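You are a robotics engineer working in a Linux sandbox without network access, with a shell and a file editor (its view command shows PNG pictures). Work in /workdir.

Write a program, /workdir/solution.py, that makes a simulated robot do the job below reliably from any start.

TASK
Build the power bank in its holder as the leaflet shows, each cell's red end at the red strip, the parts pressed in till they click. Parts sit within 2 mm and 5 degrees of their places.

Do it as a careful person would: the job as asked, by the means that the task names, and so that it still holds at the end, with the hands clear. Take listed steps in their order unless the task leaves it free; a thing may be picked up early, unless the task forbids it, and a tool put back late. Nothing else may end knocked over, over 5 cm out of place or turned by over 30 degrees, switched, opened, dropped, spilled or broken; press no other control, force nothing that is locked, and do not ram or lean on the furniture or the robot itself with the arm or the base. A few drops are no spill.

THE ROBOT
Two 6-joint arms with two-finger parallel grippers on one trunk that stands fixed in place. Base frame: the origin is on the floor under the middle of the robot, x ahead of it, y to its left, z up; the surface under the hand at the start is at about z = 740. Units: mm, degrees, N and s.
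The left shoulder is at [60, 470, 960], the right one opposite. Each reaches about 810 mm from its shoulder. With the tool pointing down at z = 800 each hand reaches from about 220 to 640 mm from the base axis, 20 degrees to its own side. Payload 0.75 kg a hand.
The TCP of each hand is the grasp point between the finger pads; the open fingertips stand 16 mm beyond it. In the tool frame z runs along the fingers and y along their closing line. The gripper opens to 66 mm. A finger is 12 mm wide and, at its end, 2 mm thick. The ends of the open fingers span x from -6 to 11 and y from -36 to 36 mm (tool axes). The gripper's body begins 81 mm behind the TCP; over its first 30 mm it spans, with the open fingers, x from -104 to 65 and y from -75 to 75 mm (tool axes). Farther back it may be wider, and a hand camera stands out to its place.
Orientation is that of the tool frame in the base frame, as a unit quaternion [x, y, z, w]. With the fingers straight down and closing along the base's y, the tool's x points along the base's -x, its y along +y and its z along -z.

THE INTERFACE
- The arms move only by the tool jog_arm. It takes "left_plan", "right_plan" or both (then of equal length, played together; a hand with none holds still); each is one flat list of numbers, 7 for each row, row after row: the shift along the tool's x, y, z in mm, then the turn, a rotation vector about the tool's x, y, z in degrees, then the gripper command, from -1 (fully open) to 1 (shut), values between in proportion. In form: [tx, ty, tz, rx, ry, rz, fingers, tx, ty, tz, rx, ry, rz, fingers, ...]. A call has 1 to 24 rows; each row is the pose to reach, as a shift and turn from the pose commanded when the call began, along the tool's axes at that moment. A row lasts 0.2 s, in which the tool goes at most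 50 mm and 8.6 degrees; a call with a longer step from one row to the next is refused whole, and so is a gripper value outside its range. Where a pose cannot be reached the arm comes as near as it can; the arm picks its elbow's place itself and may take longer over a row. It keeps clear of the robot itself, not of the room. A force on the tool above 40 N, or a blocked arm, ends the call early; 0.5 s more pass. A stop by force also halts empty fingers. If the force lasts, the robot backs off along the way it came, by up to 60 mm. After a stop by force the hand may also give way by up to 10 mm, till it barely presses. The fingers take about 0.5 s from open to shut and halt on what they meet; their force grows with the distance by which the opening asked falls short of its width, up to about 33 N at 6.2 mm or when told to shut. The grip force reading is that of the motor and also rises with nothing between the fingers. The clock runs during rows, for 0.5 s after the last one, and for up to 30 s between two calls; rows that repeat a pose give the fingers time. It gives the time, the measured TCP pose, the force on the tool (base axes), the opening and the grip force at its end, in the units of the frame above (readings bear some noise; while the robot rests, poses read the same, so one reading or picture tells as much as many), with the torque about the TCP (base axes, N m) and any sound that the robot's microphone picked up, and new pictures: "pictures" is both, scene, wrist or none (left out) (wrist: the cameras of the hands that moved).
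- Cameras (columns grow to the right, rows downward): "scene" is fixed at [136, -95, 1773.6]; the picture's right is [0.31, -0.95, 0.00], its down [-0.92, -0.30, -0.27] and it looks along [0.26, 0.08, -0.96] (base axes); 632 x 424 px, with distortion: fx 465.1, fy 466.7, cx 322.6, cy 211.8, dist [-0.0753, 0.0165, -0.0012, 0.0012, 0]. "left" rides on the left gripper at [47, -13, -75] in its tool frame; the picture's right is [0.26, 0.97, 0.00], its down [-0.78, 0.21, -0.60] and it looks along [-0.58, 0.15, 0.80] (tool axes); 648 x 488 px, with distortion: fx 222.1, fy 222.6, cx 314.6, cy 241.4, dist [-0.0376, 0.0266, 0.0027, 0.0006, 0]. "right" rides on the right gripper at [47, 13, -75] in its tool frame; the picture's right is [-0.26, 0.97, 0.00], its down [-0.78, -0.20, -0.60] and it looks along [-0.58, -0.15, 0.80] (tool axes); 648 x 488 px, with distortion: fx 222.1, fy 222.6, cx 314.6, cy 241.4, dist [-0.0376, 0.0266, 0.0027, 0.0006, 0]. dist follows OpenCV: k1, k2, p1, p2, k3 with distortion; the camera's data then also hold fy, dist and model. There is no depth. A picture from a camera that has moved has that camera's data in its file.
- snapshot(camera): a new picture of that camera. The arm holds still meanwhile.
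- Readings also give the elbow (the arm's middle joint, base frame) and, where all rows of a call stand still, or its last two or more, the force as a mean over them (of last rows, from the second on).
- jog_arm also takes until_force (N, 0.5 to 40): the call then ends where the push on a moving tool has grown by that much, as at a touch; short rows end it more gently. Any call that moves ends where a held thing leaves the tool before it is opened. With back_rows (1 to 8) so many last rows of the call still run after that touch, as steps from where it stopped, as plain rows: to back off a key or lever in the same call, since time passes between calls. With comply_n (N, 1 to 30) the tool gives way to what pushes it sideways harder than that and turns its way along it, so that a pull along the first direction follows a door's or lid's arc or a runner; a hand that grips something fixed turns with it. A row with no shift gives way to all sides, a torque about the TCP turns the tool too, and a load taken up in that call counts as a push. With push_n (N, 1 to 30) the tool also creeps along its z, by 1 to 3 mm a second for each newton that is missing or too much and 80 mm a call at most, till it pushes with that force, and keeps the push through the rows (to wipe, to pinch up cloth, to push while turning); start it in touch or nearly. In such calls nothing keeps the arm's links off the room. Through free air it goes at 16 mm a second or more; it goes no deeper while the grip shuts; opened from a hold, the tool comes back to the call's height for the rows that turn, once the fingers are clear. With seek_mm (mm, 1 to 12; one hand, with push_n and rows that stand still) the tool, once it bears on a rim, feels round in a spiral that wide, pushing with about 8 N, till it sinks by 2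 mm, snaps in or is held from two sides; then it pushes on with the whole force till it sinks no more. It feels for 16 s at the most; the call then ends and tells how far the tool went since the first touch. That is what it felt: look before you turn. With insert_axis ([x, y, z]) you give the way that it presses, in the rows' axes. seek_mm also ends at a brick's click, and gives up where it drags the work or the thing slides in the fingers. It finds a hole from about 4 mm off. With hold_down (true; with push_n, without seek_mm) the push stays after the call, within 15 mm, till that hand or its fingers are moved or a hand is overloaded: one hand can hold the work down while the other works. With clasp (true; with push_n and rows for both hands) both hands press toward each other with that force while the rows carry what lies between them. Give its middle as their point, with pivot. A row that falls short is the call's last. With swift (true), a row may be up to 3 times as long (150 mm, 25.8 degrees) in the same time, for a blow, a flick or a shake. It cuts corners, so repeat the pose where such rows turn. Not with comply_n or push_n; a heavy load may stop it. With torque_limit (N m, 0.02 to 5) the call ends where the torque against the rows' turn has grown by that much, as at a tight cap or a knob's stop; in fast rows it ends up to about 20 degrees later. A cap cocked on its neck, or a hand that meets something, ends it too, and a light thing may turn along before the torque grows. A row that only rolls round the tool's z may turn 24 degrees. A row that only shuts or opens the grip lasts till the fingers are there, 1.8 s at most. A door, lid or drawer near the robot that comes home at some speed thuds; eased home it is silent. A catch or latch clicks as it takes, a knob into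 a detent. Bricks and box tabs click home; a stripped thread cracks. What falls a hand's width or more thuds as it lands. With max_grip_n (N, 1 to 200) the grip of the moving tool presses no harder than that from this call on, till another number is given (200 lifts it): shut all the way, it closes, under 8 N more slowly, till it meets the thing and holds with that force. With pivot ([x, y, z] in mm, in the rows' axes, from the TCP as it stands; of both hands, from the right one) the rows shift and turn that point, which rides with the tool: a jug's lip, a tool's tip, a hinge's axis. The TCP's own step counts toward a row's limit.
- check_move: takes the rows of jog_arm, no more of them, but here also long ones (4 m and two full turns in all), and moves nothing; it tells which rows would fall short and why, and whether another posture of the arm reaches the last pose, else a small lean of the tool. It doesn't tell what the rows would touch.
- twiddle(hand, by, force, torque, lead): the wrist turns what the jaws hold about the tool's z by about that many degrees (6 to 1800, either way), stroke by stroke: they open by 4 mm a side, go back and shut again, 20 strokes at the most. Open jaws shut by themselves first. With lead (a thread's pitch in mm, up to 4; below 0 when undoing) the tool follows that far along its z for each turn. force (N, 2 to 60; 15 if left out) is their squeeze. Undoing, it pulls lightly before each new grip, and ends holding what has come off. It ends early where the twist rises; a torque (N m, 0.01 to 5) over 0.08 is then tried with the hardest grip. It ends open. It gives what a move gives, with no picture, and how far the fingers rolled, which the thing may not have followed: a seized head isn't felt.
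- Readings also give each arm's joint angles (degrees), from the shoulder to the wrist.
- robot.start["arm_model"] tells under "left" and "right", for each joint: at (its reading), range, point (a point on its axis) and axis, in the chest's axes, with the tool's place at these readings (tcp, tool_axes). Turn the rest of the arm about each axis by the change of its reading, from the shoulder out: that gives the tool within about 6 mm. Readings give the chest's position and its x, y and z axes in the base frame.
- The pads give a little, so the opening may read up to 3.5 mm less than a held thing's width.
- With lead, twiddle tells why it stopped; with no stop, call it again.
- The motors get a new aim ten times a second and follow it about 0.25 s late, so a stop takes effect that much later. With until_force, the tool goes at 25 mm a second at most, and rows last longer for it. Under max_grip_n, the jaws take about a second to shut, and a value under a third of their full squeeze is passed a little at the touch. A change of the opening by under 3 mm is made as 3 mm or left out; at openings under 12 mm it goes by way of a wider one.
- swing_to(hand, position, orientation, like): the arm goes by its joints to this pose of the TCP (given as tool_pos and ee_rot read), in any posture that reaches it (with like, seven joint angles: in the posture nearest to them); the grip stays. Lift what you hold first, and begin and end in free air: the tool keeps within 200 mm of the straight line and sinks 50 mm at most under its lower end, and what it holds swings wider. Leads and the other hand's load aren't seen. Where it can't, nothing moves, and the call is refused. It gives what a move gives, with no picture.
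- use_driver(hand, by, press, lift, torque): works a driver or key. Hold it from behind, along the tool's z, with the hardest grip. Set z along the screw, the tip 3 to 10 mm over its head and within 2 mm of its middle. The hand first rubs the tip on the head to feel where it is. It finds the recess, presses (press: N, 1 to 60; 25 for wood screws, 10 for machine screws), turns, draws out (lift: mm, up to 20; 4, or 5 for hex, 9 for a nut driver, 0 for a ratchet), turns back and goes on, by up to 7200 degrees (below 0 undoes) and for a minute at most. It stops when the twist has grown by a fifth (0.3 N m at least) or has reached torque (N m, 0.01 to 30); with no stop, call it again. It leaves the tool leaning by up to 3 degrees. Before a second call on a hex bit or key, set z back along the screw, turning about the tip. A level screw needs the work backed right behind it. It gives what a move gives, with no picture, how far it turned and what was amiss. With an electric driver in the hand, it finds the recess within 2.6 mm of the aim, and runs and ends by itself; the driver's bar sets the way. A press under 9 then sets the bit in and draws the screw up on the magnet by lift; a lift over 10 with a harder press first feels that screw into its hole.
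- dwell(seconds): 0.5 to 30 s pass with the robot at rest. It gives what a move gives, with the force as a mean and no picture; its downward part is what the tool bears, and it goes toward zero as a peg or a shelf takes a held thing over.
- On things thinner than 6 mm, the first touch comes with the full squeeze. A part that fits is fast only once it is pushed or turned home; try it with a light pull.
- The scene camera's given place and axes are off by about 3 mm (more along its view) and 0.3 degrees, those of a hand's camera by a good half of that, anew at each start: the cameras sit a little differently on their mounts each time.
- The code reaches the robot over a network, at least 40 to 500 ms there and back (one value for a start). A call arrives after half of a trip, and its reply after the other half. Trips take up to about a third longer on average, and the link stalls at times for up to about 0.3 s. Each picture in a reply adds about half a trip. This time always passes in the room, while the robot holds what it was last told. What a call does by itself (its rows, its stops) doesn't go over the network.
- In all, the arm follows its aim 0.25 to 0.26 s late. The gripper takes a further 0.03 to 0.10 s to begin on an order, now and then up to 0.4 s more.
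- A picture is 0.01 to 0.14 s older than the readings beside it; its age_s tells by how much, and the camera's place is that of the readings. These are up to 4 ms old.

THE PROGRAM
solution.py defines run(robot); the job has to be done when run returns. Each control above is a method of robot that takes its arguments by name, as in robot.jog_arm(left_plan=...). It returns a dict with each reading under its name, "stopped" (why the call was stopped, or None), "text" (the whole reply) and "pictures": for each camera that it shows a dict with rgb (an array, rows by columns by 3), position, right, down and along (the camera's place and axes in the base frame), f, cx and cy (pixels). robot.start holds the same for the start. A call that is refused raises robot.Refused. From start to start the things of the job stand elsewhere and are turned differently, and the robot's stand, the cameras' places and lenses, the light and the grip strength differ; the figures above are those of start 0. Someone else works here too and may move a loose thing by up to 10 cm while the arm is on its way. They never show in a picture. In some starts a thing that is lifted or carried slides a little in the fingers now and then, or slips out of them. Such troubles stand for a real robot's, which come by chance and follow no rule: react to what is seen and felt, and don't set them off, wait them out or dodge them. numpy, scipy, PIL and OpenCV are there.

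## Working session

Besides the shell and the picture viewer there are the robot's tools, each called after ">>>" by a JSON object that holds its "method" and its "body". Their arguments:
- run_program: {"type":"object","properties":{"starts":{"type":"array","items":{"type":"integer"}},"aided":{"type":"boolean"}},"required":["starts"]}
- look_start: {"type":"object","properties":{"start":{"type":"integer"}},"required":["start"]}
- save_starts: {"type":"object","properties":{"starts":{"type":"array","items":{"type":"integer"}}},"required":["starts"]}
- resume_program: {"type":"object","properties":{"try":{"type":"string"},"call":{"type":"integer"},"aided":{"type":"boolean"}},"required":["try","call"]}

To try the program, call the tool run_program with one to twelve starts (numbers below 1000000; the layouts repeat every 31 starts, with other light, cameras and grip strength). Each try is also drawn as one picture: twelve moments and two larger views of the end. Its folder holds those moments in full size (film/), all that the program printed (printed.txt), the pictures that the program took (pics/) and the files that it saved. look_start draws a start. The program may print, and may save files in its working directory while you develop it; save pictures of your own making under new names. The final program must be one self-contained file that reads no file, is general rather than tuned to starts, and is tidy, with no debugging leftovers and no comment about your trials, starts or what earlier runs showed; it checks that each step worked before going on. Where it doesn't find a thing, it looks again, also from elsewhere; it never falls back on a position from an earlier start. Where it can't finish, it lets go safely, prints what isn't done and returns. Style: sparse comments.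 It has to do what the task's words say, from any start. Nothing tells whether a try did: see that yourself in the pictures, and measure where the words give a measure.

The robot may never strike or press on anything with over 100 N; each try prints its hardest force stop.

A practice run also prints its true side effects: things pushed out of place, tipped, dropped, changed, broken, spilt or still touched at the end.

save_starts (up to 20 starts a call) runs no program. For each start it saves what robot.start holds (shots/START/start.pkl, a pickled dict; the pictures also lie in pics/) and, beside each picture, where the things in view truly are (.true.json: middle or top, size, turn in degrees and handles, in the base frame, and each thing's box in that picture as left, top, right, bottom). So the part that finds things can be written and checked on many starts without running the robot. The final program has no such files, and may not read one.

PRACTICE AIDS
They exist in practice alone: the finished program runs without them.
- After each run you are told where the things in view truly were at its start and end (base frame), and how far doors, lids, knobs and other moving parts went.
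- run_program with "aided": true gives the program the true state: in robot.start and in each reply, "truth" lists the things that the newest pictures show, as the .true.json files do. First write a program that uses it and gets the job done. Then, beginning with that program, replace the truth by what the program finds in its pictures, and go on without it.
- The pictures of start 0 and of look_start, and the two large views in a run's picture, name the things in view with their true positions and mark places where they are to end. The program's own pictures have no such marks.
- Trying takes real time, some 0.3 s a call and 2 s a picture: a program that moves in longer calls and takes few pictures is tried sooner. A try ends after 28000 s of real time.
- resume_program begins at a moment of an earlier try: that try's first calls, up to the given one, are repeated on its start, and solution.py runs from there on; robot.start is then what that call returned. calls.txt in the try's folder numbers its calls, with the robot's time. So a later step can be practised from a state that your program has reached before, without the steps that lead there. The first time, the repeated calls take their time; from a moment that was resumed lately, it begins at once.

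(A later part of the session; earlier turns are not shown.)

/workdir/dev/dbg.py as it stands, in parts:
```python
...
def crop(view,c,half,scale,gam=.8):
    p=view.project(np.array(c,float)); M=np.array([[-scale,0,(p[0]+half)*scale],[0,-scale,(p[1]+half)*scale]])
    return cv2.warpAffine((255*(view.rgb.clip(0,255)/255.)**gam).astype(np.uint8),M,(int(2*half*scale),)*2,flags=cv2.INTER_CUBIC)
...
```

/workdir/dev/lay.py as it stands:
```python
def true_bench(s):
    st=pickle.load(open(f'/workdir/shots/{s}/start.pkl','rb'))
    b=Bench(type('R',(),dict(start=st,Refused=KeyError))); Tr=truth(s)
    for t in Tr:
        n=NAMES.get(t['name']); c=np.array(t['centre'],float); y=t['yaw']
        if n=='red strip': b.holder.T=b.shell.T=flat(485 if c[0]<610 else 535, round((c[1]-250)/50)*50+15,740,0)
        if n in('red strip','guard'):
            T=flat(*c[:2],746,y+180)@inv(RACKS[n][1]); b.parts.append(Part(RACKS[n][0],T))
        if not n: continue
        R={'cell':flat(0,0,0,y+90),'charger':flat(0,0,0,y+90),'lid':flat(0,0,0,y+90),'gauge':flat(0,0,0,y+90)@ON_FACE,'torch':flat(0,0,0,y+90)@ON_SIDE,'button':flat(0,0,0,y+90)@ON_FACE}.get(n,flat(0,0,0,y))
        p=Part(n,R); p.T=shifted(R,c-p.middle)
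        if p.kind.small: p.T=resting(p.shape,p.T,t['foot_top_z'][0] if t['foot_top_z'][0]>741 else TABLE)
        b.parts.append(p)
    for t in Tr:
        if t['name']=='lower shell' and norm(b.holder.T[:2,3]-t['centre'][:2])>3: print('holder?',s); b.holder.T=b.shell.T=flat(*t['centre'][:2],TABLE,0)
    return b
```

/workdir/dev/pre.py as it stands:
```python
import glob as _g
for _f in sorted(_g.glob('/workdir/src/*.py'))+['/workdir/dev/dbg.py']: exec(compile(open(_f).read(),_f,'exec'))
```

```bash
cd /workdir && sed -n '/EXAMINE gauge/,$p' runs/067_start19/trace.txt | cut -c1-220 | head -50; echo; grep -n "gauge" runs/067_start2/trace.txt | cut -c1-220 | head -30; cat dev/trace.py | head -80
```

```text
116 EXAMINE gauge True [617.7 -18.2 745.4] z[-0.38 -0.92  0.  ] h-23 true [624 -18 745] t90 y68 740-751
116 PLAN gauge None
117  look [ 0.36  0.06 -0.93] 157
118  look [ 0.27  0.55 -0.79] 150
118 EXAMINE gauge True [617.7 -18.  745.4] z[-0.38 -0.92  0.  ] h-23 true [624 -18 745] t90 y68 740-751
118 PLAN gauge None
120  refit [ 0.9  0.8 -1.4] [-0.  0.  0.] sc 0.92 sh 0.77 [618.6 -17.3 744. ] z[-0.38 -0.92  0.  ] h-22 true [624 -18 745] t90 y68 740-751
121  refit [ 0.1 -0.   0. ] [-0.  0. -0.] sc 1.01 sh 0.82 [618.7 -17.3 744. ] z[-0.38 -0.92  0.  ] h-22 true [624 -18 745] t90 y68 740-751
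125 SETBACK in check_grip the gauge is not in the fingers as it should be
131  look [ 0.51  0.13 -0.85] 190
133  look [ 0.2 -0.4 -0.9] 192
133 STOCK short 1.13 [ 491 -257  748] | long  1.07 [502 200 746] | lid 0.69 [364 -12 765] | cell 1.22 [497 147 754] | cell 1.16 [495 201 753] | cell 0.86 [469  80 746] | cell 1.04 [311 236 749] | cell 0.99 [283 103 749] 
134  look [ 0.21 -0.36 -0.91] 158
138  look [ 0.33  0.6  -0.73] 148
138 EXAMINE gauge True [645.2   1.9 745.4] z[ 0.14 -0.99  0.  ] h8 true [654   3 745] t90 y98 740-751
138 PLAN gauge None
139  look [ 0.23  0.33 -0.92] 159
140  look [ 0.1   0.89 -0.45] 150
140 EXAMINE gauge True [646.2   0.8 745.4] z[ 0.12 -0.99  0.  ] h7 true [654   3 745] t90 y98 740-751
140 PLAN gauge None
140 FETCH False
140 SHOVE False [0. 0. 0.]
141  look [ 0.22  0.33 -0.92] 161
142  look [ 0.11  0.89 -0.44] 148
142 EXAMINE gauge True [646.    0.4 745.4] z[ 0.13 -0.99  0.  ] h7 true [654   3 745] t90 y98 740-751
142 PLAN gauge None
142 FETCH False
142 SHOVE False [0. 0. 0.]
143  look [ 0.21  0.34 -0.92] 159
144  look [ 0.11  0.87 -0.48] 150
144 EXAMINE gauge True [646.    0.7 745.4] z[ 0.13 -0.99  0.  ] h7 true [654   3 745] t90 y98 740-751
144 PLAN gauge None
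144 FETCH False
144 SHOVE False [0. 0. 0.]

10:34 STOCK short 1.00 [ 581 -218  748] | long  0.70 [536 244 746] | lid 1.18 [357  28 766] | cell 1.23 [531 245 753] | cell 1.17 [531 299 752] | cell 1.15 [545 163 753] | cell 1.12 [465 221 755] | cell 1.07 [397 311 752
61:131 EXAMINE gauge True [ 406.9 -278.6  745.4] z[0.3  0.95 0.  ] h162 true [ 409 -277  745] t90 y-107 740-751
62:131 PLAN gauge pick:r/42@0 rest:r/48@0 pick:r/24@-0 seat:r/24@-0
67:139 PLAN gauge rest:r/48@-0 pick:r/24@-0 seat:r/24@-0
69:144 PLAN gauge pick:r/25@-0 seat:r/24@-0
71:147 SETBACK in pick the gauge is not where it was
77:161 EXAMINE gauge True [360.1  45.6 786. ] z[0.84 0.54 0.  ] h13 true [361  45 781] t0 y-53 773-790
78:161 PLAN gauge pick:l/42@-1 rest:l/48@-1 pick:r/24@-0 seat:r/24@-0
80:163 SETBACK in pick the gauge is not where it was
82:167 EXAMINE gauge False [367.4  46.6 781.6] z[0.82 0.57 0.  ] h10 true [361  45 781] t0 y-53 773-790
112:198 STOCK short 1.17 [ 581 -217  748] | long  0.80 [539 249 746] | lid 1.12 [357  28 766] | cell 1.23 [532 247 755] | cell 1.28 [532 301 756] | cell 1.24 [545 165 755] | cell 1.01 [466 223 758] | cell 1.03 [399 313 7
114:200 EXAMINE gauge False [678.9 312.  743.1] z[1.   0.01 0.  ] h91 true [361  45 781] t0 y-53 773-790


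NAMES={'red contact strip':'red strip','white contact strip':'white strip','protection board':'guard','round cell':'cell','charger board':'charger','charge gauge':'gauge','power button':'button','torch module':'torch','upper shell':'lid'}
def last_truth():
    for n,k,r in LOG[::-1]:
        if r.get('pictures') and 'truth' in r: return r['truth']
    return []
def tr(part):
    t=[x for x in last_truth() if NAMES.get(x['name'])==part.name]
    if not t: return ''
    x=min(t,key=lambda x:norm(part.middle-x['centre'])); return 'true %s t%d y%d %d-%d'%(np.array(x['centre']).astype(int),x['tilt'],x['yaw'],*x['foot_top_z'])
def ps(p): return '%s z%s h%.0f'%(p.middle.round(1),p.T[:3,2].round(2),heading(p.T[:3,0]))
VERB=[1]
def say(level,*a):
    if not OUT: OUT.append(open('trace.txt','w',buffering=1))
    print(calls(),*a,file=OUT[0])
    if level<=LOUD[0]: print(calls(),*a)
OUT=[]; LOUD=[0]; MARKS=[]
def crash():
    import traceback; t=traceback.format_exc(); say(9,t); print('CRASH',calls(),' / '.join(l.strip()[:150] for l in t.splitlines()[-6:] if '^^' not in l))
def finish():
    dump(); print('steps',' '.join(MARKS),'| calls',calls(),'cpu %.0f'%time.process_time())
def traced(name,after,before=None):
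    obj,_,attr=name.rpartition('.'); f=getattr(globals()[obj],attr) if obj else globals()[attr]
    def g(*a,**k):
        c=before(*a,**k) if before else None
        try: r=f(*a,**k)
        except Setback as e:
            if not hasattr(e,'told'): e.told=1; say(0,'SETBACK in',name,str(e)[:110])
            raise
        after(r,c,*a,**k); return r
    setattr(globals()[obj],attr,g) if obj else globals().__setitem__(attr,g)
def tilt_of(T): return angle_between(T[:3,2],-Z)
traced('Planner.plan',lambda r,c,s:say(1,'PLAN',s.part.name,r and ' '.join('%s:%s/%.0f@%.0f%s'%(x.what,x.arm.side[0],tilt_of(x.T@x.grip),apply(x.grip,TIP)[0],'L%d'%x.lean if x.lean else '') for x in r)))
traced('find_hold',lambda r,c,b,a,*_:say(2,' hold d',(apply(a.hold@inv(c),TIP)-TIP).round(1),turn_of(a.hold@inv(c)).round(1),'sh %.2f op %.1f'%(share(a.held),a.opening),tr(a.held)),lambda b,a,*_:a.hold)
def _tb(r,c,b,a,m,*_):
    s=''
    if a.held:
        T=a.tool@a.hold; P=min((b.shell.T@p for n,p in STEPS if n==a.held.name),key=lambda P:norm(P[:3,3]-T[:3,3])); P=a.held.kind.likes(P,T)
        s='rel %s %s sh %.2f %s'%((T[:3,3]-P[:3,3]).round(1),turn_of(T@inv(P)).round(1),share(a.held),tr(a.held))
    say(2,' bearing',r,(a.tip-c).round(1),'sh %.2f'%(sum(x.support for x in m)/(1+sum(x.seen for x in m))),s)
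traced('take_bearing',_tb,lambda b,a,*_:a.tip)
traced('load',lambda r,c,a,f,*_:f and say(1+(len(f)==1),' load',a.clicked,len(LOG)-c[1]-1,(a.tip-c[0]).round(1),LOG[-2][2][a.side+'_wrist_force'],a.reply['stopped'] or ''),lambda a,*_:(a.tip,len(LOG)))
traced('offset_in_touch',lambda r,c,b,a,*_:say(1,' touch',r[0].round(1),'ends',r[1].round(1),r[2].round(1),tr(a.held)))
traced('Bench.examine',lambda r,c,b,p:say(1,'EXAMINE',p.name,r,ps(p),tr(p)))
traced('pick',lambda r,c,b,p,*a:say(2,' picked'))
traced('check_grip',lambda *a:0)
for _n in ('seat','rest','hand_over','recover','locate','close','lay_lid','touch','prepare'): traced(_n,lambda *a:0)
traced('put_in',lambda r,c,b,n,p:(MARKS.append('%s%d'%(n[:2],calls())),say(1,'DONE',n)))
traced('fetch',lambda r,*a:say(0,'FETCH',r))
traced('shove',lambda r,c,b,p:say(0,'SHOVE',r,(p.middle-c).round()),lambda b,p:p.middle)
traced('set_down',lambda *a:say(0,'SET DOWN'))
traced('Bench.take_stock',lambda r,c,b,v:say(1,'STOCK',' | '.join('%s %.2f %s'%(p.name[:5],p.score,p.middle.round().astype(int)) for p in b.parts if not p.seated)))
traced('inspect_lid',lambda r,c,b,lid:say(1,' overhang',*overhang(lid,b.shell.T@STEPS[-1][1]).round(1),'%.2f'%share(lid),tr(lid)))
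traced('wipe',lambda r,c,b,l,s,e:say(1,' wiped',s,e))
traced('confirm',lambda r,c,b,p,m:say(1,' confirmed %.2f'%share(p),tr(p)))
_rec=recover
def recover(b):
    FAILS.append(calls())
    if len(FAILS)==CFG.get('fails',12)+1: raise GiveUp('too many setbacks')
    return _rec(b)
FAILS=[]
traced('Bench.look',lambda r,c,b,t,*a,**k:say(2,' look',unit(t-r.T[:3,3]).round(2),'%.0f'%norm(t-r.T[:3,3])))
_refine=refine
def refine(part,views,*a,**k):
    import sys
    T=part.T; m=part.middle; _refine(part,views,*a,**k)
    if sys._getframe(1).f_code.co_name=='find_top' and VERB[0]>2: print('   way',part.T[:3,2].round(1),part.T[:3,0].round(1),'%.2f %.2f'%(part.score,share(part)))
    if sys._getframe(1).f_code.co_name=='reach': say(2,' refit',(part.middle-m).round(1),turn_of(part.T@inv(T)).round(0),'sc %.2f sh %.2f'%(part.score,share(part)),ps(part),tr(part))
traced('Bench.__init__',lambda r,c,b,*a:BENCH.append(b))
def _fl(r,c,b,lid,h,m=()):
    P=b.shell.T@STEPS[-1][1]; E=inv(P)@lid.T
    say(1,' lid',E[:3,3].round(1),turn_of(E).round(1),'sh %.2f %.2f'%(share(lid),sum(x.support for x in m)/(1+sum(x.seen for x in m))),*[apply(v,TIP).round(1) for v in r.values()],tr(lid))
traced('find_lid',_fl)
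traced('clasp_for',lambda r,c,b,a,l,p:say(1,' clasp',a.side,r[:3,2].round(2),r[:3,0].round(2),strain(a.joints_for(p@r)).round(1)))
```

```bash
cd /workdir && cat src/b_models.py | sed -n 1,98p; cat /tmp/c.py
```

```text
# ---------------------------------------------------------------- the things of the job

MAT, PALE, BLACK, AMBER, INK = (78, 130, 133), (180, 179, 172), (66, 65, 65), (165, 120, 60), (35, 36, 36)
GREEN, CREAM, STEEL, BLUE, RED = (70, 115, 78), (215, 208, 185), (178, 178, 179), (60, 78, 145), (210, 82, 72)
MINT, YELLOW, ORANGE, WHITE = (82, 172, 120), (215, 200, 70), (215, 130, 65), (230, 229, 222)
MIRROR, CHIP, GOLD = (110, 140, 140), (80, 78, 80), (190, 160, 100)
SIDEWAYS = pose(rotation=turn(Y * 90))
SIDES = (-1, 1)
FLOOR = 18.0
BAYS = 75.7 - 22 * np.arange(6)
SLOT, POCKET = -49.05, -70.6
SOCKETS = {'torch': (26.0, -3.83, 5.3, 6.3), 'gauge': (0.0, 7.6, 13.3, 5.75), 'button': (-24.85, 7.09, 4.8, 4.8)}


def holder_shape():
    """The origin is on the table, and the charger's pocket lies toward -y."""
    s = [prism(rounded(49.5, 109.4, 5.6), 0, 4.9, BLACK), box(-43.5, 43.5, -96.1, 96.1, 4.9, 15.5, AMBER)]
    for a in SIDES:
        s.append(box(-40, 40, a * 92.8, a * 96.1, 15.5, 20.8, AMBER))
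        for b in SIDES:
            s += [prism(circle(a * 42.8, b * 103.35, 3.2, 12), 4.9, 5, WHITE), box(a * 40, a * 43.5, b * 46, b * 96.1, 15.5, 20.8, AMBER)]
    return Shape(s)


def shell_shape():
    outline = rounded(38.8, 91.7, 4.5)
    s = [prism(outline, 15.5, FLOOR, BLACK), box(-30.3, 30.3, SLOT - 1.8, SLOT + 1.8, FLOOR, FLOOR + 0.1, INK)]
    for a in SIDES:
        s += [prism([p for p in outline if a * p[0] > 35.6] + [(a * 35.56, b * 91.3) for b in SIDES], FLOOR, 25.2, BLACK),
              prism([(b * x, a * y) for b in SIDES for x, y in ((35.56, 88.5), (35.56, 91.3), (34.3, 91.7))], FLOOR, 25.2, BLACK),
              box(a * 35.56, a * 36.5, -86.4, 86.4, 25.2, 27.6, BLACK), box(-33.7, 33.7, a * 88.5, a * 89.2, 25.2, 27.6, BLACK),
              box(-35.56, 35.56, SLOT + a * 1.8, SLOT + a * 4.4, FLOOR, 26.2, BLACK),
              box(a * 30.3, a * 35.56, SLOT - 1.8, SLOT + 1.8, FLOOR, 26.2, BLACK),
              box(a * 33.2, a * 34.7, POCKET - 16.8, POCKET + 16.4, FLOOR, 19.9, BLACK)]
        s += [box(a * 15, a * 33.2, POCKET - 0.2 + b * 15.15, POCKET - 0.2 + b * 16.6, FLOOR, 19.9, BLACK) for b in SIDES]
    for y in BAYS:
        s += [box(20.35, 27.35, y - 1, y + 1, FLOOR, FLOOR + 0.05, RED), box(22.85, 24.85, y - 3.5, y + 3.5, FLOOR, FLOOR + 0.06, RED),
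              box(-24.75, -23, y - 3.55, y + 3.55, FLOOR, FLOOR + 0.05, PALE), box(-32.6, 32.6, y + 9.5, y + 12.5, FLOOR, 26.2, BLACK)]
    return Shape(s)


def charger_shape():
    s = [box(-32.85, 32.85, -14.8, 14.8, 0, 2.5, GREEN), box(-28.65, -21.25, -11.55, -4.15, 2.5, 5.5, CHIP)]
    s += [box(a * 4.72, a * 17.07, -14.2, -0.68, 2.5, 7.7, STEEL) for a in SIDES]
    return Shape(s + [wall for socket in SOCKETS.values() for wall in rim(*socket, 1.22, 2.5, 4.2, CREAM)])


def guard_shape():
    return Shape([box(-30, 30, -1.4, 1.4, 0, 17, BLUE)] +
                 [box(x - 2.55, x + 2.55, -1.5, 1.5, 10.6, 15.5, CHIP) for x in (-18, -9, 9, 18)] +
                 [box(x - 1.1, x + 1.1, -1.5, 1.5, 1.6, 5.6, GOLD) for x in range(-12, 13, 6)])


def strip_shape(colour):
    return Shape([box(-65, 65, -1, 1, 0, 17, colour)] +
                 [prism(circle(x, 9, 4.5, 12), -1.2, 1.2, STEEL, pose(rotation=turn(X * 90))) for x in range(-55, 56, 22)])


def cell_shape():
    return Shape([prism(circle(0, 0, radius, n), a, b, colour, SIDEWAYS) for radius, n, a, b, colour in (
        (9, 24, -32.4, 24.6, MINT), (9, 24, 24.6, 32, RED), (7.4, 16, -32.5, -32.4, MIRROR), (7, 16, 32, 32.1, PALE))])


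def lid_shape():
    return Shape([prism(rounded(39, 92, 5.3), 0, 13, STEEL), prism(circle(-25.1, -63.9, 5, 16), 13, 13.1, ORANGE),
                  prism(circle(26.3, -75, 4.1, 16), 13, 13.1, WHITE), box(-13, 13, -69.3, -57.5, 13, 13.1, INK)])


def tray_shape(half_x, blocks):
    """A tray with its rails and stands, each given by its middle, half size and top."""
    return Shape([prism(rounded(half_x - 0.3, 84.7, 7), 0, 6, PALE)] +
                 [box(x - a, x + a, y - b, y + b, 6, top, PALE, True) for x, y, a, b, top in blocks])


def finger_shape(side):
    """One finger in the tool's frame when the gripper is shut."""
    def section(z, x0, x1, y0, y1):
        return [(x, side * y, z) for x in (x0, x1) for y in (y0, y1)]
    middle, knee = section(-38, -21.75, 18.5, 5.45, 25.55), section(-58, -27, 27, 7.6, 37.6)
    return Shape([Solid(section(16, -2.2, 7.7, 0, 1.9) + middle, INK),
                  Solid(middle + section(-49, -27, 27, 6.8, 36.8) + knee, INK, True),
                  Solid(section(-58, -19, 19, 7.6, 40) + section(-85, -19, 19, 9, 40), INK, True)], 2.5)


SHAPES = {'holder': holder_shape(), 'shell': shell_shape(), 'charger': charger_shape(), 'guard': guard_shape(), 'cell': cell_shape(), 'lid': lid_shape(),
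          'long tray': tray_shape(150, [(x, y + s * 8, 23, 1.3, 9) for x in (-104, -6) for y in (-54, 0, 54) for s in SIDES] +
                                  [(x + s * 3.2, y, 2, 5, 12) for x in (72, 118) for y in (-44, 44) for s in SIDES]),
          'short tray': tray_shape(100, [(73.5 + s * 3.8, y, 2, 5, 12) for y in (16, 55.5) for s in SIDES] +
                                   [(0, 54, 10.5, 4.3, 11), (-60, -25, 4, 4.8, 11), (-66, 45, 3, 3, 11), (46, -48, 24, 10, 15)]),
          'red strip': strip_shape(RED), 'white strip': strip_shape(WHITE),
          'gauge': Shape([box(-13, 13, -5.4, 5.4, 0, 16, WHITE), box(-12.2, 12.2, -4.9, 4.9, 16, 16.1, INK)]),
          'torch': Shape([box(-5, 5, -5.95, 5.95, 0, 13.75, YELLOW), prism(circle(0, 0, 4, 16), 13.75, 14, MIRROR)]),
          'button': Shape([Solid([(*c, z) for r, z in ((4, 0), (4.5, 0.5), (4.5, 16.5), (4, 17)) for c in circle(0, 0, r)], ORANGE)])}
FINGERS = [finger_shape(side) for side in SIDES]
PALM = Shape([box(-40, 40, -75, 75, -150, -81, INK, True), box(-104, 0, -28, 28, -140, -81, INK, True),
              box(30, 65, -32, 32, -110, -68, INK, True), box(-40, 40, -45, 45, -235, -150, INK, True)], 12)
exec(open('/workdir/dev/pre.py').read())
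# c.py run name calls [half scale] : crops round the believed place of a part, with its likeness map
D=load(sys.argv[1]); name=sys.argv[2]; ims=[]; lab=[]; half=int(sys.argv[4]) if len(sys.argv)>4 else 50; sc=float(sys.argv[5]) if len(sys.argv)>5 else 3; L=[]
for c in map(int,sys.argv[3].split(',')):
    while not D['log'][c-D['base']][2].get('pictures'): c-=1
    b=bench_at(D,c); r=D['log'][c-D['base']][2]; p=next((p for p in b.parts if p.name==name and not p.seated),globals().get("p"))
    for A in b.arms:
        if A.side in r['pictures']:
            A.reply=r; b.other(A).reply=r; v=b.view(A); b.scene([]); v.cover(b.things(p)); ims.append(crop(v,p.middle,half,sc)); lab.append(c)
            v.rgb=np.repeat(v.likeness(p.kind.marks.colours[0])[...,None]*255,3,2); L.append(crop(v,p.middle,half,sc,1))
mont(ims+L,len(ims),'/tmp/v.png',labels=lab*2)
```

```bash
cd /workdir && sed -n 1,140p src/c_vision.py
```

```text
# ---------------------------------------------------------------- fitting shapes to pictures

GAMMA = 2.2
CHROMA = np.array([[.58, .58, .58], [1.4, -1.4, 0], [.8, .8, -1.6]], np.float32)


def tones(rgb):
    """Lightness and the two parts of the hue, of which shade changes only the first."""
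    return np.log(np.asarray(rgb, np.float32) + 8) @ (CHROMA.T / np.float32([1.74, 1.98, 1.96]))


def white_balance(rgb, gain):
    """The gains that give the mat its known colour, or the former ones where too little of it shows."""
    p = rgb[::4, ::4].reshape(-1, 3) * gain + 5
    mat = (p[:, 1] > 1.28 * p[:, 0]) & (np.abs(np.log(p[:, 2] / p[:, 1])) < 0.22) & (p[:, 1] > 50)
    return gain * MAT / (np.median(p[mat], 0) - 5) if mat.mean() > 0.08 else gain


class View:
    def __init__(self, picture, T=None, gain=np.ones(3), fingers=()):
        u, _, v = np.linalg.svd(np.c_[picture['right'], picture['down'], picture['along']])
        self.T = pose(picture['position'], u @ v) if T is None else T
        self.f = np.array([picture['f'], picture.get('fy', picture['f'])])
        self.centre = np.array([picture['cx'], picture['cy']])
        self.dist = np.array(picture.get('dist', np.zeros(5)), float)
        self.gain = white_balance(picture['rgb'], gain)
        self.light = cv2.GaussianBlur(np.float32(picture['rgb'] * self.gain + 1) ** GAMMA, (0, 0), 0.6)
        self.rgb = self.light ** (1 / GAMMA)
        self.size = np.array(self.rgb.shape[1::-1])
        self.fingers, self.maps = list(fingers), {}
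        self.depths = self.arm = self.q = None

    def tones(self):
        return np.moveaxis(tones(self.rgb), 2, 0)

    def likeness(self, colour):
        """How much each pixel looks like a colour, from 0 to 1."""
        if colour not in self.maps:
            (light, a, b), (own_light, own_a, own_b) = self.tones, tones(colour)
            vivid, own_vivid = np.hypot(a, b), np.hypot(own_a, own_b)
            grey = np.exp(-0.5 * (vivid / 0.16) ** 2)
            if colour == MIRROR:
                like = 1 - np.maximum(self.likeness(YELLOW), self.likeness(MINT))
            elif colour == INK:
                like = np.clip((own_light + 1.07 - light) * 2.5, 0, 1)
            elif colour == WHITE:
                pale, reach = self.likeness(PALE), (int(60 * self.f[0] / (self.T[2, 3] - TABLE)) + 3,) * 2
                lighter, warmer = (tone - (cv2.blur(pale * tone, reach) + 0.1 * usual) / (cv2.blur(pale, reach) + 0.1)
                                   for tone, usual in zip((light, b), tones(PALE)[::2]))
                bare = cv2.resize(cv2.erode(np.uint8(self.depths > 1e4), np.ones((3, 3))), tuple(self.size))
                like = grey * np.clip(np.where(bare, (light - own_light + 1) * 1.5, 9 * np.maximum(lighter, 0) + 14 * warmer * (1 - self.likeness(INK)) - 0.25), 0, 1)
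            elif own_vivid < 0.2:
                like = grey * np.exp(-0.5 * ((light - own_light) / 0.4) ** 2)
            else:
                off = np.arctan2(b * own_a - a * own_b, a * own_a + b * own_b)
                like = np.exp(-0.5 * (off / max(0.21, 0.11 / own_vivid)) ** 2) * np.clip(vivid / own_vivid * 3 - 0.6, 0, 1)
            self.maps[colour] = like.astype(np.float32)
        return self.maps[colour]

    def rays(self, pixels):
        K = np.array([[self.f[0], 0, self.centre[0]], [0, self.f[1], self.centre[1]], [0, 0, 1]])
        return cv2.undistortPoints(np.asarray(pixels, float).reshape(-1, 1, 2), K, self.dist)[:, 0]

    def cover(self, bodies):
        """Makes a coarse picture of how far off the fingers and the given bodies are."""
        grid = np.stack(np.meshgrid(*(np.arange(2, n, 4) for n in self.size)), -1)
        self.depths = self.cast(bodies + self.fingers, self.rays(grid))[0].reshape(grid.shape[:2])
        self.maps.pop(WHITE, None)

    def pixels(self, n):
        x, y = n[..., 0], n[..., 1]
        r = np.minimum(x * x + y * y, 9)
        k1, k2, p1, p2, k3, fx, fy, cx, cy = np.r_[self.dist, self.f, self.centre].tolist()
        g = 1 + r * (k1 + r * (k2 + r * k3)) + 2 * p1 * y + 2 * p2 * x
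        return np.stack([(x * g + p2 * r) * fx + cx, (y * g + p1 * r) * fy + cy], -1)

    def project(self, points):
        c = apply(inv(self.T), points)
        return self.pixels(c[..., :2] / np.maximum(c[..., 2:], 1e-3))

    def inside(self, pixels, margin=3):
        x, y, (width, height) = pixels[..., 0], pixels[..., 1], self.size.tolist()
        return (x > margin) & (x < width - 1 - margin) & (y > margin) & (y < height - 1 - margin)

    def on_level(self, pixels, z):
        n = self.rays(pixels)
        d = np.c_[n, np.ones(len(n))] @ self.T[:3, :3].T
        return self.T[:3, 3] + d * ((z - self.T[2, 3]) / np.minimum(d[:, 2], -1e-6))[:, None]

    def cast(self, bodies, n):
        """Depth, body, solid and expected colour along rays given in normalised picture coordinates."""
        depth, hit = np.full(len(n), 1e5), np.full((len(n), 2), -1)
        colour = np.tile(np.multiply(MAT, 0.85), (len(n), 1))
        x, y = n.T.copy()
        for b, body in enumerate(bodies):
            shape, M = body.shape, inv(body.T) @ self.T
            c = apply(inv(M), shape.points)
            p = c[:, :2] / np.maximum(c[:, 2:], 1e-3)
            low, high = np.minimum.reduceat(p, shape.first), np.maximum.reduceat(p, shape.first)
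            near = np.flatnonzero(((n >= low.min(0)) & (n <= high.max(0))).all(1))
            if not len(near) or c[:, 2].max() < 1:
                continue
            rays, xs, ys = np.c_[n[near], np.ones(len(near))] @ M[:3, :3].T, x[near], y[near]
            for k, solid in enumerate(shape.solids):
                i = np.flatnonzero((xs >= low[k, 0]) & (xs <= high[k, 0]) & (ys >= low[k, 1]) & (ys <= high[k, 1]))
                if not len(i):
                    continue
                slope = rays[i] @ solid.normals.T + 1e-12
                t = -(solid.normals @ M[:3, 3] + solid.offsets) / slope
                entry = np.where(slope < 0, t, -1e9)
                face, t0 = entry.argmax(1), entry.max(1)
                ok = (t0 > 0) & (t0 < np.where(slope > 0, t, 1e9).min(1)) & (t0 < depth[near[i]])
                i = near[i[ok]]
                depth[i], hit[i] = t0[ok], (b, k)
                colour[i] = np.outer(0.7 + 0.3 * np.clip(solid.normals[face[ok]] @ body.T[2, :3], -0.5, 1), solid.colour)
        return depth, hit, colour

    def edge_points(self, bodies, limit):
        """Visible points on the edges of the fitted bodies."""
        found = []
        for b, body in enumerate(bodies):
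            if not body.fitted:
                continue
            s, M = body.shape, inv(self.T) @ body.T
            eye = inv(M)[:3, 3] - s.a
            f1, f2 = (eye * s.n1).sum(1) > 0, (eye * s.n2).sum(1) > 0
            A, B = apply(M, s.a), apply(M, s.b)
            e = np.flatnonzero(((f1 != f2) | (f1 & s.sharp)) & (A[:, 2] > 12) & (B[:, 2] > 12))
            pa, pb = A[e, :2] / A[e, 2:], B[e, :2] / B[e, 2:]
            keep = self.inside(self.pixels((pa + pb) / 2), -10)
            e, along = e[keep], (pb - pa)[keep]
            total = np.r_[0, np.cumsum(norm(along) * self.f[0])]
            step = max(1.5, total[-1] / limit)
            at = np.arange(step / 2, total[-1], step)
            i = np.searchsorted(total, at) - 1
            u, e = (at - total[i]) / (total[i + 1] - total[i]), e[i]
            found.append(np.c_[A[e] + (B[e] - A[e]) * u[:, None], unit(along[i])[:, ::-1] * (-1, 1),
```

```bash
cd /workdir && rm -f /tmp/v.png && python /tmp/c.py 067_start14 torch 73,74,75,76,78 28 5 && cp /tmp/v.png /tmp/v1.png && python /tmp/c.py 067_start24 torch 69,70,72,74,75 28 5 && cp /tmp/v.png /tmp/v2.png && python /tmp/c.py 066_start8 torch 76,77,78,79,81 28 5 && python -c "
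from PIL import Image
a=[Image.open(f) for f in ('/tmp/v1.png','/tmp/v2.png','/tmp/v.png')]
a=[i.crop((0,0,i.width,i.height//2)) for i in a]
o=Image.new('RGB',(a[0].width,sum(i.height for i in a)))
y=0
for i in a: o.paste(i,(0,y)); y+=i.height
o.save('/tmp/v.png')"
```

```text
(no output)
```

View /tmp/v.png

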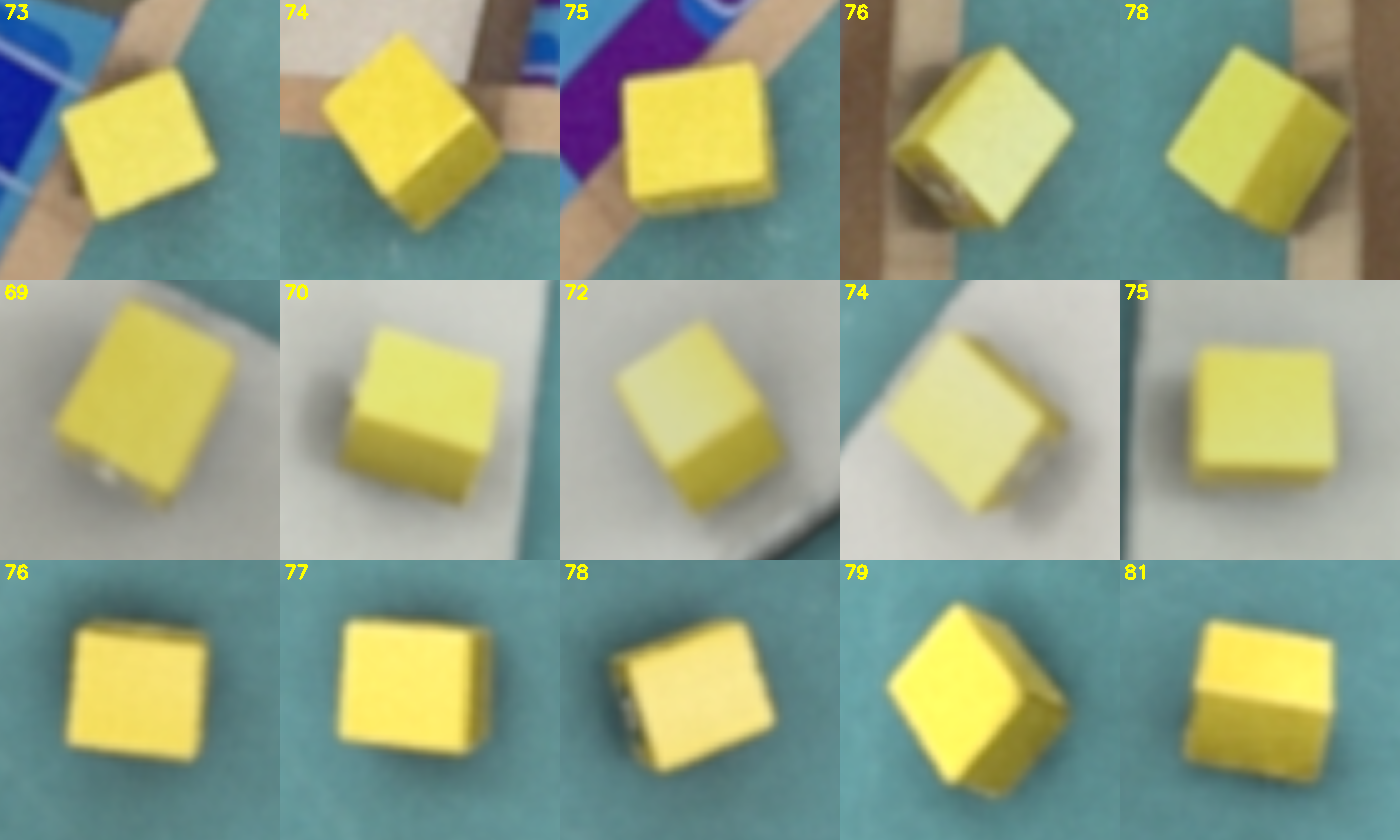

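```bash
cd /workdir && cat /tmp/l.py /tmp/v.py; python /tmp/l.py 067_start19 right 119-127 | cut -c1-200; python /tmp/l.py 067_start19 left 119-127 | cut -c1-200; rm -f /tmp/v.png; python /tmp/c.py 067_start19 gauge 116,118,120,121,131 70 2.2
```

```text
exec(open('/workdir/dev/pre.py').read())
# l.py run side a-b ...
D=load(sys.argv[1]); s=sys.argv[2]
for rng in sys.argv[3:]:
    a,b=map(int,rng.split('-'))
    for c in range(a,b+1):
        n,k,r=D['log'][c-D['base']]
        if s+'_tool_pos' not in r: continue
        A=bench_at(D,c).arms[s=='right']
        print(c,n[:4],len(k.get(s+'_plan',[]))//7,A.tip.round(1),turn_of(A.tool@inv(pose(rotation=DOWN))).round(1),'F',r[s+'_wrist_force'],'op',r[s+'_opening'],r[s+'_grip_force'],r.get('heard') or '',(r['stopped'] or '')[:40])
    print()
exec(open('/workdir/dev/pre.py').read())
# usage: v.py run call,call,... [half scale cols]   (nearest earlier picture of each call)
D=load(sys.argv[1]); base=D['base']; ims=[]; lab=[]
half=int(sys.argv[3]) if len(sys.argv)>3 else 70; sc=float(sys.argv[4]) if len(sys.argv)>4 else 3
for c in map(int,sys.argv[2].split(',')):
    while not D['log'][c-base][2].get('pictures'): c-=1
    n,k,r=D['log'][c-base]
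    for side,p in r.get('pictures',{}).items():
        v=View(p,MOUNTS.get(side)); ims.append(crop(v,TIP+Z*3,half,sc) if half else cv2.resize(p['rgb'][::-1,::-1],None,fx=sc,fy=sc)); lab.append(c)
mont(ims,min(len(ims),int(sys.argv[5]) if len(sys.argv)>5 else 3),'/tmp/v.png',labels=lab)
119 jog_ 24 [606.2  -6.4 787.3] [ 17.4 -35.   23.1] F [-6.8, -7.8, 4.2] op 55.8 0.0  
120 jog_ 2 [606.2  -6.2 787.2] [ 17.4 -35.   23.2] F [-3.9, -4.2, 2.2] op 55.8 0.0  
121 jog_ 9 [617.2 -17.5 761.2] [ 17.7 -34.6  23.1] F [-16.9, -11.6, 4.3] op 40.9 0.0  
122 jog_ 6 [619.9 -15.4 752. ] [ 18.  -35.2  23.1] F [1.6, 0.7, 1.8] op 40.9 0.0  
123 jog_ 3 [616.3 -18.3 745.2] [ 17.6 -34.4  23.2] F [20.3, 17.0, -7.4] op 40.9 0.1  
124 jog_ 4 [617.6 -17.2 745.7] [ 17.8 -34.9  23.2] F [-18.0, -13.2, 5.3] op 40.9 0.1  
125 jog_ 3 [618.3 -16.6 746.5] [ 18.  -35.2  23.3] F [-7.3, -4.6, 3.0] op 0.0 20.3  
126 jog_ 3 [617.9 -15.4 746.5] [ 18.4 -35.1  23.2] F [-0.6, 0.5, 2.0] op 20.1 0.1  
127 swin 0 [617.9 -15.4 746.5] [ 18.4 -35.1  23.2] F [-0.8, 0.8, 1.5] op 20.1 0.1  

119 jog_ 0 [386.9 471.5 972.2] [   9.3   -3.4 -138.3] F [-0.2, 0.0, -0.4] op 66.0 0.1  
120 jog_ 0 [386.9 471.5 972.2] [   9.3   -3.4 -138.3] F [-0.2, 0.0, 0.1] op 66.0 0.1  
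121 jog_ 0 [386.9 471.5 972.2] [   9.3   -3.4 -138.3] F [0.3, 0.6, 0.2] op 66.0 0.0  
122 jog_ 0 [386.9 471.5 972.2] [   9.3   -3.4 -138.3] F [-0.6, -0.6, -0.2] op 66.0 0.0  
123 jog_ 0 [386.9 471.5 972.2] [   9.3   -3.4 -138.3] F [-0.3, 0.5, 0.4] op 66.0 0.1  
124 jog_ 0 [386.9 471.5 972.2] [   9.3   -3.4 -138.3] F [-0.8, -0.7, 0.1] op 66.0 0.1  
125 jog_ 0 [386.9 471.5 972.2] [   9.3   -3.4 -138.3] F [1.0, 0.6, -0.4] op 66.0 0.0  
126 jog_ 0 [386.9 471.5 972.2] [   9.3   -3.4 -138.3] F [-0.8, 0.3, 0.2] op 66.0 0.0  
127 swin 0 [384.4 472.9 973. ] [   9.1   -3.4 -137.8] F [-5.9, 1.1, -2.8] op 66.0 0.0  
```

View /tmp/v.png

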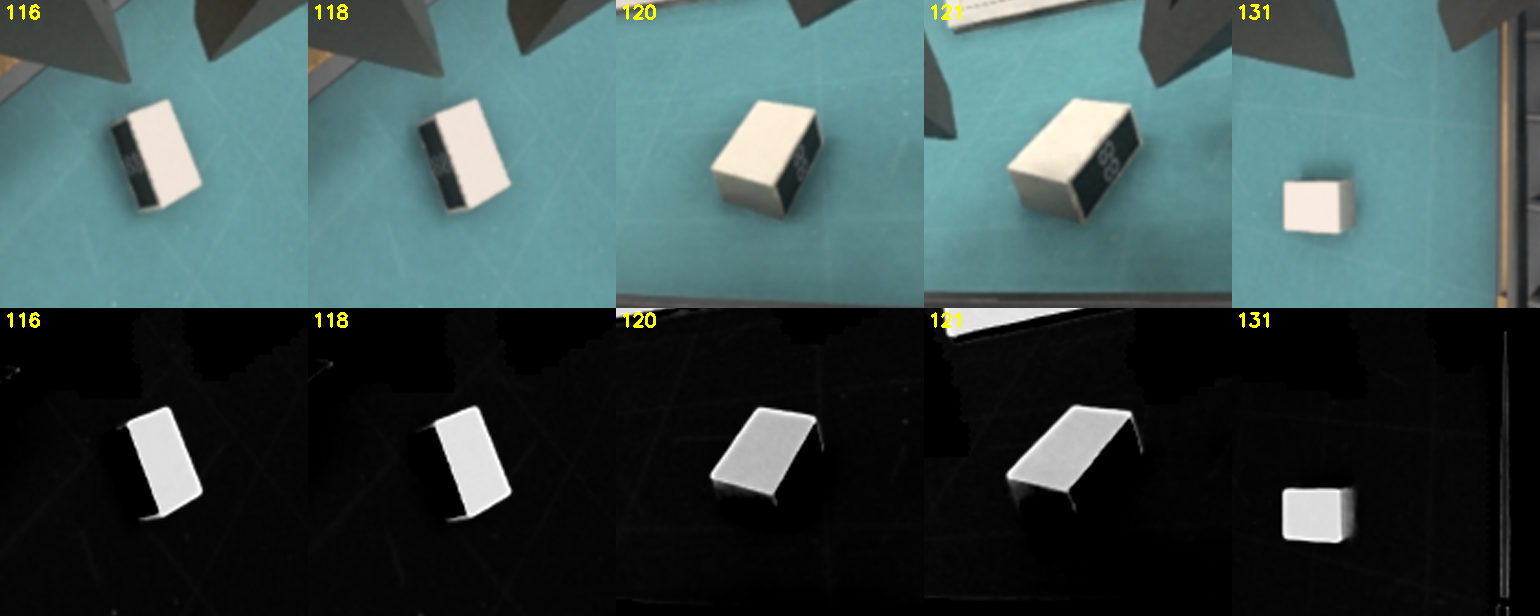

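```bash
cd /workdir && cat src/d_arm.py; cat /tmp/lay3.py
```

```text
# ---------------------------------------------------------------- the arms

UPPER, KINK, FORE, HAND = 305.85, 11.227, 300.0, 199.8
MOUNTS = {'left': pose((47.08, -12.48, -75.46), turn((-31.173, -23.963, 72.406))),
          'right': pose((46.97, 12.46, -76.13), turn((-25.712, -33.354, 100.766)))}
LOWEST, HIGHEST = np.array([-120, -60, 28, -110, 10, -168]), np.array([120, 69.3, 160, 110, 118, 168])
STIFFNESS = np.array([0.75, 4.6, 3.96, 1.36, 0.65, 0.18])  # N m for each degree
PLAY = np.array([0.28, 0.78, 0.5, 0.18, 0.22, 0.35])  # degrees by which friction holds each joint back
ERROR_SIZES = np.r_[1, 1.5, 1.5, 3, 3, 3, 1e-3, 0.15, 0.3, 0.5, 0.7, 1e-3, 1, 1, 1.5, 0.3, 0.3, 0.3]
TIP = np.array([2.75, 0, 16])
OPEN = 66.0


class Setback(Exception):
    """A step did not work and has to be tried anew."""


class GiveUp(Exception):
    """The job cannot go on."""


def spin(axis, degrees):
    c, s = np.cos(np.radians(degrees)), np.sin(np.radians(degrees))
    i, j = (axis + 1) % 3, (axis + 2) % 3
    R = np.zeros(np.shape(degrees) + (3, 3))
    R[..., axis, axis], R[..., i, i], R[..., j, j], R[..., j, i], R[..., i, j] = 1, c, c, s, -s
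    return R


def linkage(shoulder, q):
    """A point on each joint's axis, the axes and the tool's pose, for one or many rows of joint angles."""
    q = np.moveaxis(np.asarray(q, float), -1, 0)
    waist = spin(2, q[0])
    elbow = shoulder + UPPER * (waist @ spin(1, q[1] + KINK))[..., 2]
    fore = waist @ spin(1, q[1] + q[2]) @ spin(2, q[3])
    wrist = elbow + FORE * fore[..., 2]
    T = np.zeros(q.shape[1:] + (4, 4))
    T[..., :3, :3] = fore @ spin(1, q[4]) @ spin(2, q[5])
    T[..., :3, 3], T[..., 3, 3] = wrist + HAND * T[..., :3, 2], 1
    points = np.stack(np.broadcast_arrays(shoulder, shoulder, elbow, wrist, wrist, wrist), -2)
    axes = np.stack([waist[..., 2], waist[..., 1], waist[..., 1], fore[..., 2], fore[..., 1], T[..., :3, 2]], -2)
    return points, axes, T


def angles(shoulder, T):
    """The joint angles for one or many poses of the tool; beyond its reach the arm is straight."""
    w = T[..., :3, 3] - HAND * T[..., :3, 2] - shoulder
    d = norm(w)
    waist, slope = np.degrees(np.arctan2(w[..., 1], w[..., 0])), np.degrees(np.arccos(w[..., 2] / d))
    upper = slope - np.degrees(np.arccos(np.clip((UPPER ** 2 + d * d - FORE ** 2) / (2 * UPPER * d), -1, 1)))
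    fore = slope + np.degrees(np.arccos(np.clip((FORE ** 2 + d * d - UPPER ** 2) / (2 * FORE * d), -1, 1)))
    M = np.swapaxes(spin(2, waist) @ spin(1, fore), -1, -2) @ T[..., :3, :3]
    wrist = np.degrees([np.arctan2(M[..., 1, 2], M[..., 0, 2]), np.arccos(np.clip(M[..., 2, 2], -1, 1)),
                        np.arctan2(M[..., 2, 1], -M[..., 2, 0])])
    return np.stack([waist, upper - KINK, fore - upper + KINK, *wrist], -1)


def weight_torques(points, axes, T):
    elbow, wrist = points[..., 2, :], points[..., 3, :]
    masses = ((0.8, (points[..., 0, :] + elbow) / 2, 1), (0.75, (elbow + wrist) / 2, 2), (1.0, T[..., :3, :] @ (15, 0, -120, 1), 5))
    return sum((np.cross(at[..., None, :] - points, -0.0098 * kg * Z) * axes).sum(-1) * (np.arange(6) <= last)
               for kg, at, last in masses)


class Arm:
    """One arm: where it truly is, and how far its aim must lead for its soft, sticky joints to follow."""

    def __init__(self, robot, side):
        self.robot, self.side = robot, side
        self.sign = 1 if side == 'left' else -1
        self.shoulder = np.array([60, 470 * self.sign, 960.0])
        self.mount, self.error = MOUNTS[side], np.zeros(len(ERROR_SIZES))
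        self.local = np.eye(4)  # what a close look adds to the calibration, good till the arm travels on
        self.play = np.c_[np.zeros(6), PLAY]
        self.play_doubt = np.tile(np.diag([0.3, 0.12]) ** 2, (6, 1, 1))
        self.clicked, self.ways, self.push = False, np.zeros(6), np.zeros(3)
        self.read(robot.start)
        self.aim, self.grip, self.gain = self.q - self.sag(self.q), OPEN, np.ones(3)
        self.held = self.hold = self.width = None

    def read(self, reply):
        self.reply, self.opening = reply, reply[self.side + '_opening']
        self.listen(reply)
        q = np.delete(np.array(reply[self.side + '_joint angles'], float), 2) * (-self.sign, 1, 1, -self.sign, 1, -self.sign)
        points, axes, T = linkage(self.shoulder, q)
        R = Rotation.from_quat(reply[self.side + '_ee_rot']).as_matrix()
        J = np.r_[np.radians(np.cross(axes, T[:3, 3] - points).T), 1.5 * axes.T, 1.5 * np.eye(6)]
        miss = np.r_[reply[self.side + '_tool_pos'] - T[:3, 3], 1.5 * turn_of(R @ T[:3, :3].T), np.zeros(6)]
        self.q = q + np.linalg.lstsq(J, miss, rcond=None)[0]

    def listen(self, reply):
        self.clicked |= any(sound in str(reply.get('heard')) for sound in ('snap', 'click'))

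    def tool_at(self, q, error=None):
        e = self.error if error is None else error
        bent = q + e[:6] + e[6:12] * weight_torques(*linkage(self.shoulder, q))
        return self.local @ linkage(self.shoulder, bent)[2] @ pose(e[12:15])

    def camera_at(self, q, error=None):
        e = self.error if error is None else error
        return self.tool_at(q, e) @ turned(self.mount, e[15:], TIP)

    def joints_for(self, T):
        q = angles(self.shoulder, inv(self.local) @ T @ pose(-self.error[12:15])) - self.error[:6]
        return q - self.error[6:12] * weight_torques(*linkage(self.shoulder, q))

    @property
    def tool(self):
        return self.tool_at(self.q)

    @property
    def tip(self):
        return apply(self.tool, TIP)

    def sag(self, q):
        weight = (0, 0.145, 0, 0, 0.5, 0) * weight_torques(*linkage(self.shoulder, q))
        return self.play[:, 0] + (0, -0.05, 0.5, 0, 0.05, 0) + weight - self.give(q, self.push)

    def give(self, q, force, at=TIP):
        """How far the joints' aims must lead for a point of the tool to push with a force."""
        points, axes, T = linkage(self.shoulder, q)
        return (np.cross(apply(T, at)[..., None, :] - points, np.asarray(force)[..., None, :] / 1000) * axes).sum(-1) / STIFFNESS

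    def leads(self, path):
        """The aims that take the joints along a path, and the way each joint goes last."""
        path = np.vstack([self.q, path])
        ways = np.clip(np.diff(path, axis=0) / 0.02, -1, 1)
        ways = np.vstack([ways[0], ways])
        return path - self.sag(path) + ways * self.play[:, 1], ways[-1]

    def learn(self, before):
        """Takes in how far each joint fell short of its aim in a free move."""
        travel, ways = np.abs(self.q - before), self.ways
        drift = 0.03 + 0.008 * min(travel[:5].sum(), 25)
        miss = self.q - self.aim - self.sag(self.q) + ways * self.play[:, 1]
        noise = 0.09 + np.array([0, 0.03, 0.07, 0, 0.04, 0]) / np.tan(np.radians(np.clip(self.q[2] - KINK, 10, 90))) ** 2
        for j in range(6):
            P = self.play_doubt[j] = self.play_doubt[j] + np.diag([drift, drift / 10]) ** 2
            h = np.array([1, -ways[j]])
            if abs(ways[j]) == 1 and travel[j] > 0.1:
                gain = P @ h / (h @ P @ h + noise[j] ** 2)
                self.play[j] += gain * np.clip(miss[j], -1, 1)
                self.play_doubt[j] = P - np.outer(gain, h @ P)
        self.play[:, 1] = np.clip(self.play[:, 1], 0.03, 1.3)

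    def line(self, T, step=10, start=None):
        """Joint angles along the straight way of the tool to a pose, slower toward the end."""
        start = self.tool if start is None else start
        far, angle = gap(start, T)
        u = np.linspace(0, 1, int(max(far / step, angle / 5)) + 3)[1:]
        return self.joints_for(np.array([blend(start, T, v) for v in 1 - (1 - u) ** 1.5]))

    def steady(self):
        """Sets the aim outright to where the arm stands, since a stop may have changed it unnoticed."""
        aim = self.q - self.sag(self.q)
        T = linkage(self.shoulder, aim)[2]
        like = np.insert(aim * (-self.sign, 1, 1, -self.sign, 1, -self.sign), 2, 0)
        with contextlib.suppress(self.robot.Refused):
            self.read(self.robot.swing_to(hand=self.side, position=T[:3, 3].tolist(), like=like.tolist(),
                                          orientation=Rotation.from_matrix(T[:3, :3]).as_quat().tolist()))
            self.aim = self.q if self.reply['stopped'] else aim


def hand(T, opening, fitted=False):
    """The two fingers and the gripper's body."""
    return [Body(shape, T @ pose(Y * side * np.clip(opening, 0, OPEN) / 2), fitted) for shape, side in zip(FINGERS, SIDES)] + \
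           [Body(PALM, T, False)]


def send(aims, pictures='none'):
    """Plays rows of joint aims for one arm or both, cut up so that the robot accepts them."""
    arms = list(aims)
    robot = arms[0].robot
    rows = np.stack([np.vstack([arm.aim, aims[arm]]) for arm in arms], 1)
    rows[1:] += np.maximum(KINK + 15.5 - rows[1:, :, 2:3], 0) * (0, -0.5, 1, 0, -0.5, 0)  # a straighter elbow is refused
    poses = [linkage(arm.shoulder, rows[:, k])[2] for k, arm in enumerate(arms)]
    steps = np.max([[max(np.divide(gap(A, B), (44, 7.8))) for A, B in zip(P, P[1:])] for P in poses], 0)
    steps = np.maximum(steps, np.abs(np.diff(rows, axis=0)).max((1, 2)) / 12)
    rows = np.vstack([np.linspace(a, b, int(n) + 2)[1:] for a, b, n in zip(rows, rows[1:], steps)])
    for start in range(0, len(rows), 24):
        now, plans = rows[start:start + 24], {}
        for k, arm in enumerate(arms):
            relative = inv(linkage(arm.shoulder, arm.aim)[2]) @ linkage(arm.shoulder, now[:, k])[2]
            fingers = np.full(len(now), 1 - 2 * np.clip(arm.grip / OPEN, 0, 1))
            plans[arm.side + '_plan'] = np.c_[relative[:, :3, 3], turn_of(relative), fingers].ravel().tolist()
        try:
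            reply = robot.jog_arm(**plans, pictures=pictures if start + 24 >= len(rows) else 'none')
        except robot.Refused as refusal:
            raise Setback(refusal)
        cut = reply['stopped'] or next((key for key in reply if 'out of reach' in key), None)
        for k, arm in enumerate(arms):
            arm.read(reply)
            arm.aim = arm.q if cut else now[-1, k]
        if cut:
            raise Setback(cut)
    return reply


def move(paths, pictures='none', free=True, wait=1):
    """Takes arms along their joint paths."""
    before, aims = {arm: arm.q for arm in paths}, {}
    rows = max(len(np.reshape(path, (-1, 6))) for path in paths.values()) + 1 + wait
    for arm, path in paths.items():
        lead, arm.ways = arm.leads(np.reshape(path, (-1, 6)))
        aims[arm] = np.vstack([lead] + [lead[-1]] * (rows - len(lead)))
    reply = send(aims, pictures)
    for arm in paths if free else []:
        if gap(arm.tool, arm.tool_at(np.reshape(paths[arm], (-1, 6))[-1]))[0] > 35:
            arm.steady()
            raise Setback('an arm is off its way')
        arm.learn(before[arm])
    return reply
exec(open('/workdir/dev/pre.py').read()); exec(open('/workdir/dev/lay.py').read())
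class Done(Exception): pass
def reach(b,part,step,*a):
    T=part.T@step.grip; f=sys._getframe(1).f_locals
    print('   ',step.what,step.arm.side,step.arm.joints_for(T).round(),'w %.0f'%step.width,'tip',(apply(T,TIP)-part.middle).round(),'z',T[:3,2].round(2),'room %.1f'%clearance(hand(T,step.width+9*(step.width>0)),b.obstacles(part)),f.get('shift')); raise Done
Bench.park=lambda *a:0
for s,name in ((3,'gauge'),(14,'gauge'),(19,'gauge'),(30,'gauge'),(21,'button'),(27,'button'),(9,'cell'),(24,'cell')):
    b=true_bench(s)
    for n,place in STEPS:
        if n==name: break
        p=b.named(n); p.T=b.shell.T@place; p.seated=True
    part=min((p for p in b.parts if p.name==name),key=lambda p:clearance([p],[b.named('lid')],20)); print(s,name,part.middle)
    for f in (fetch,shove):
        t=time.time(); b.tried=[]
        try: print('   ',f.__name__,f(b,part))
        except Done: pass
        print('       %.0f s'%(time.time()-t),flush=True)
```

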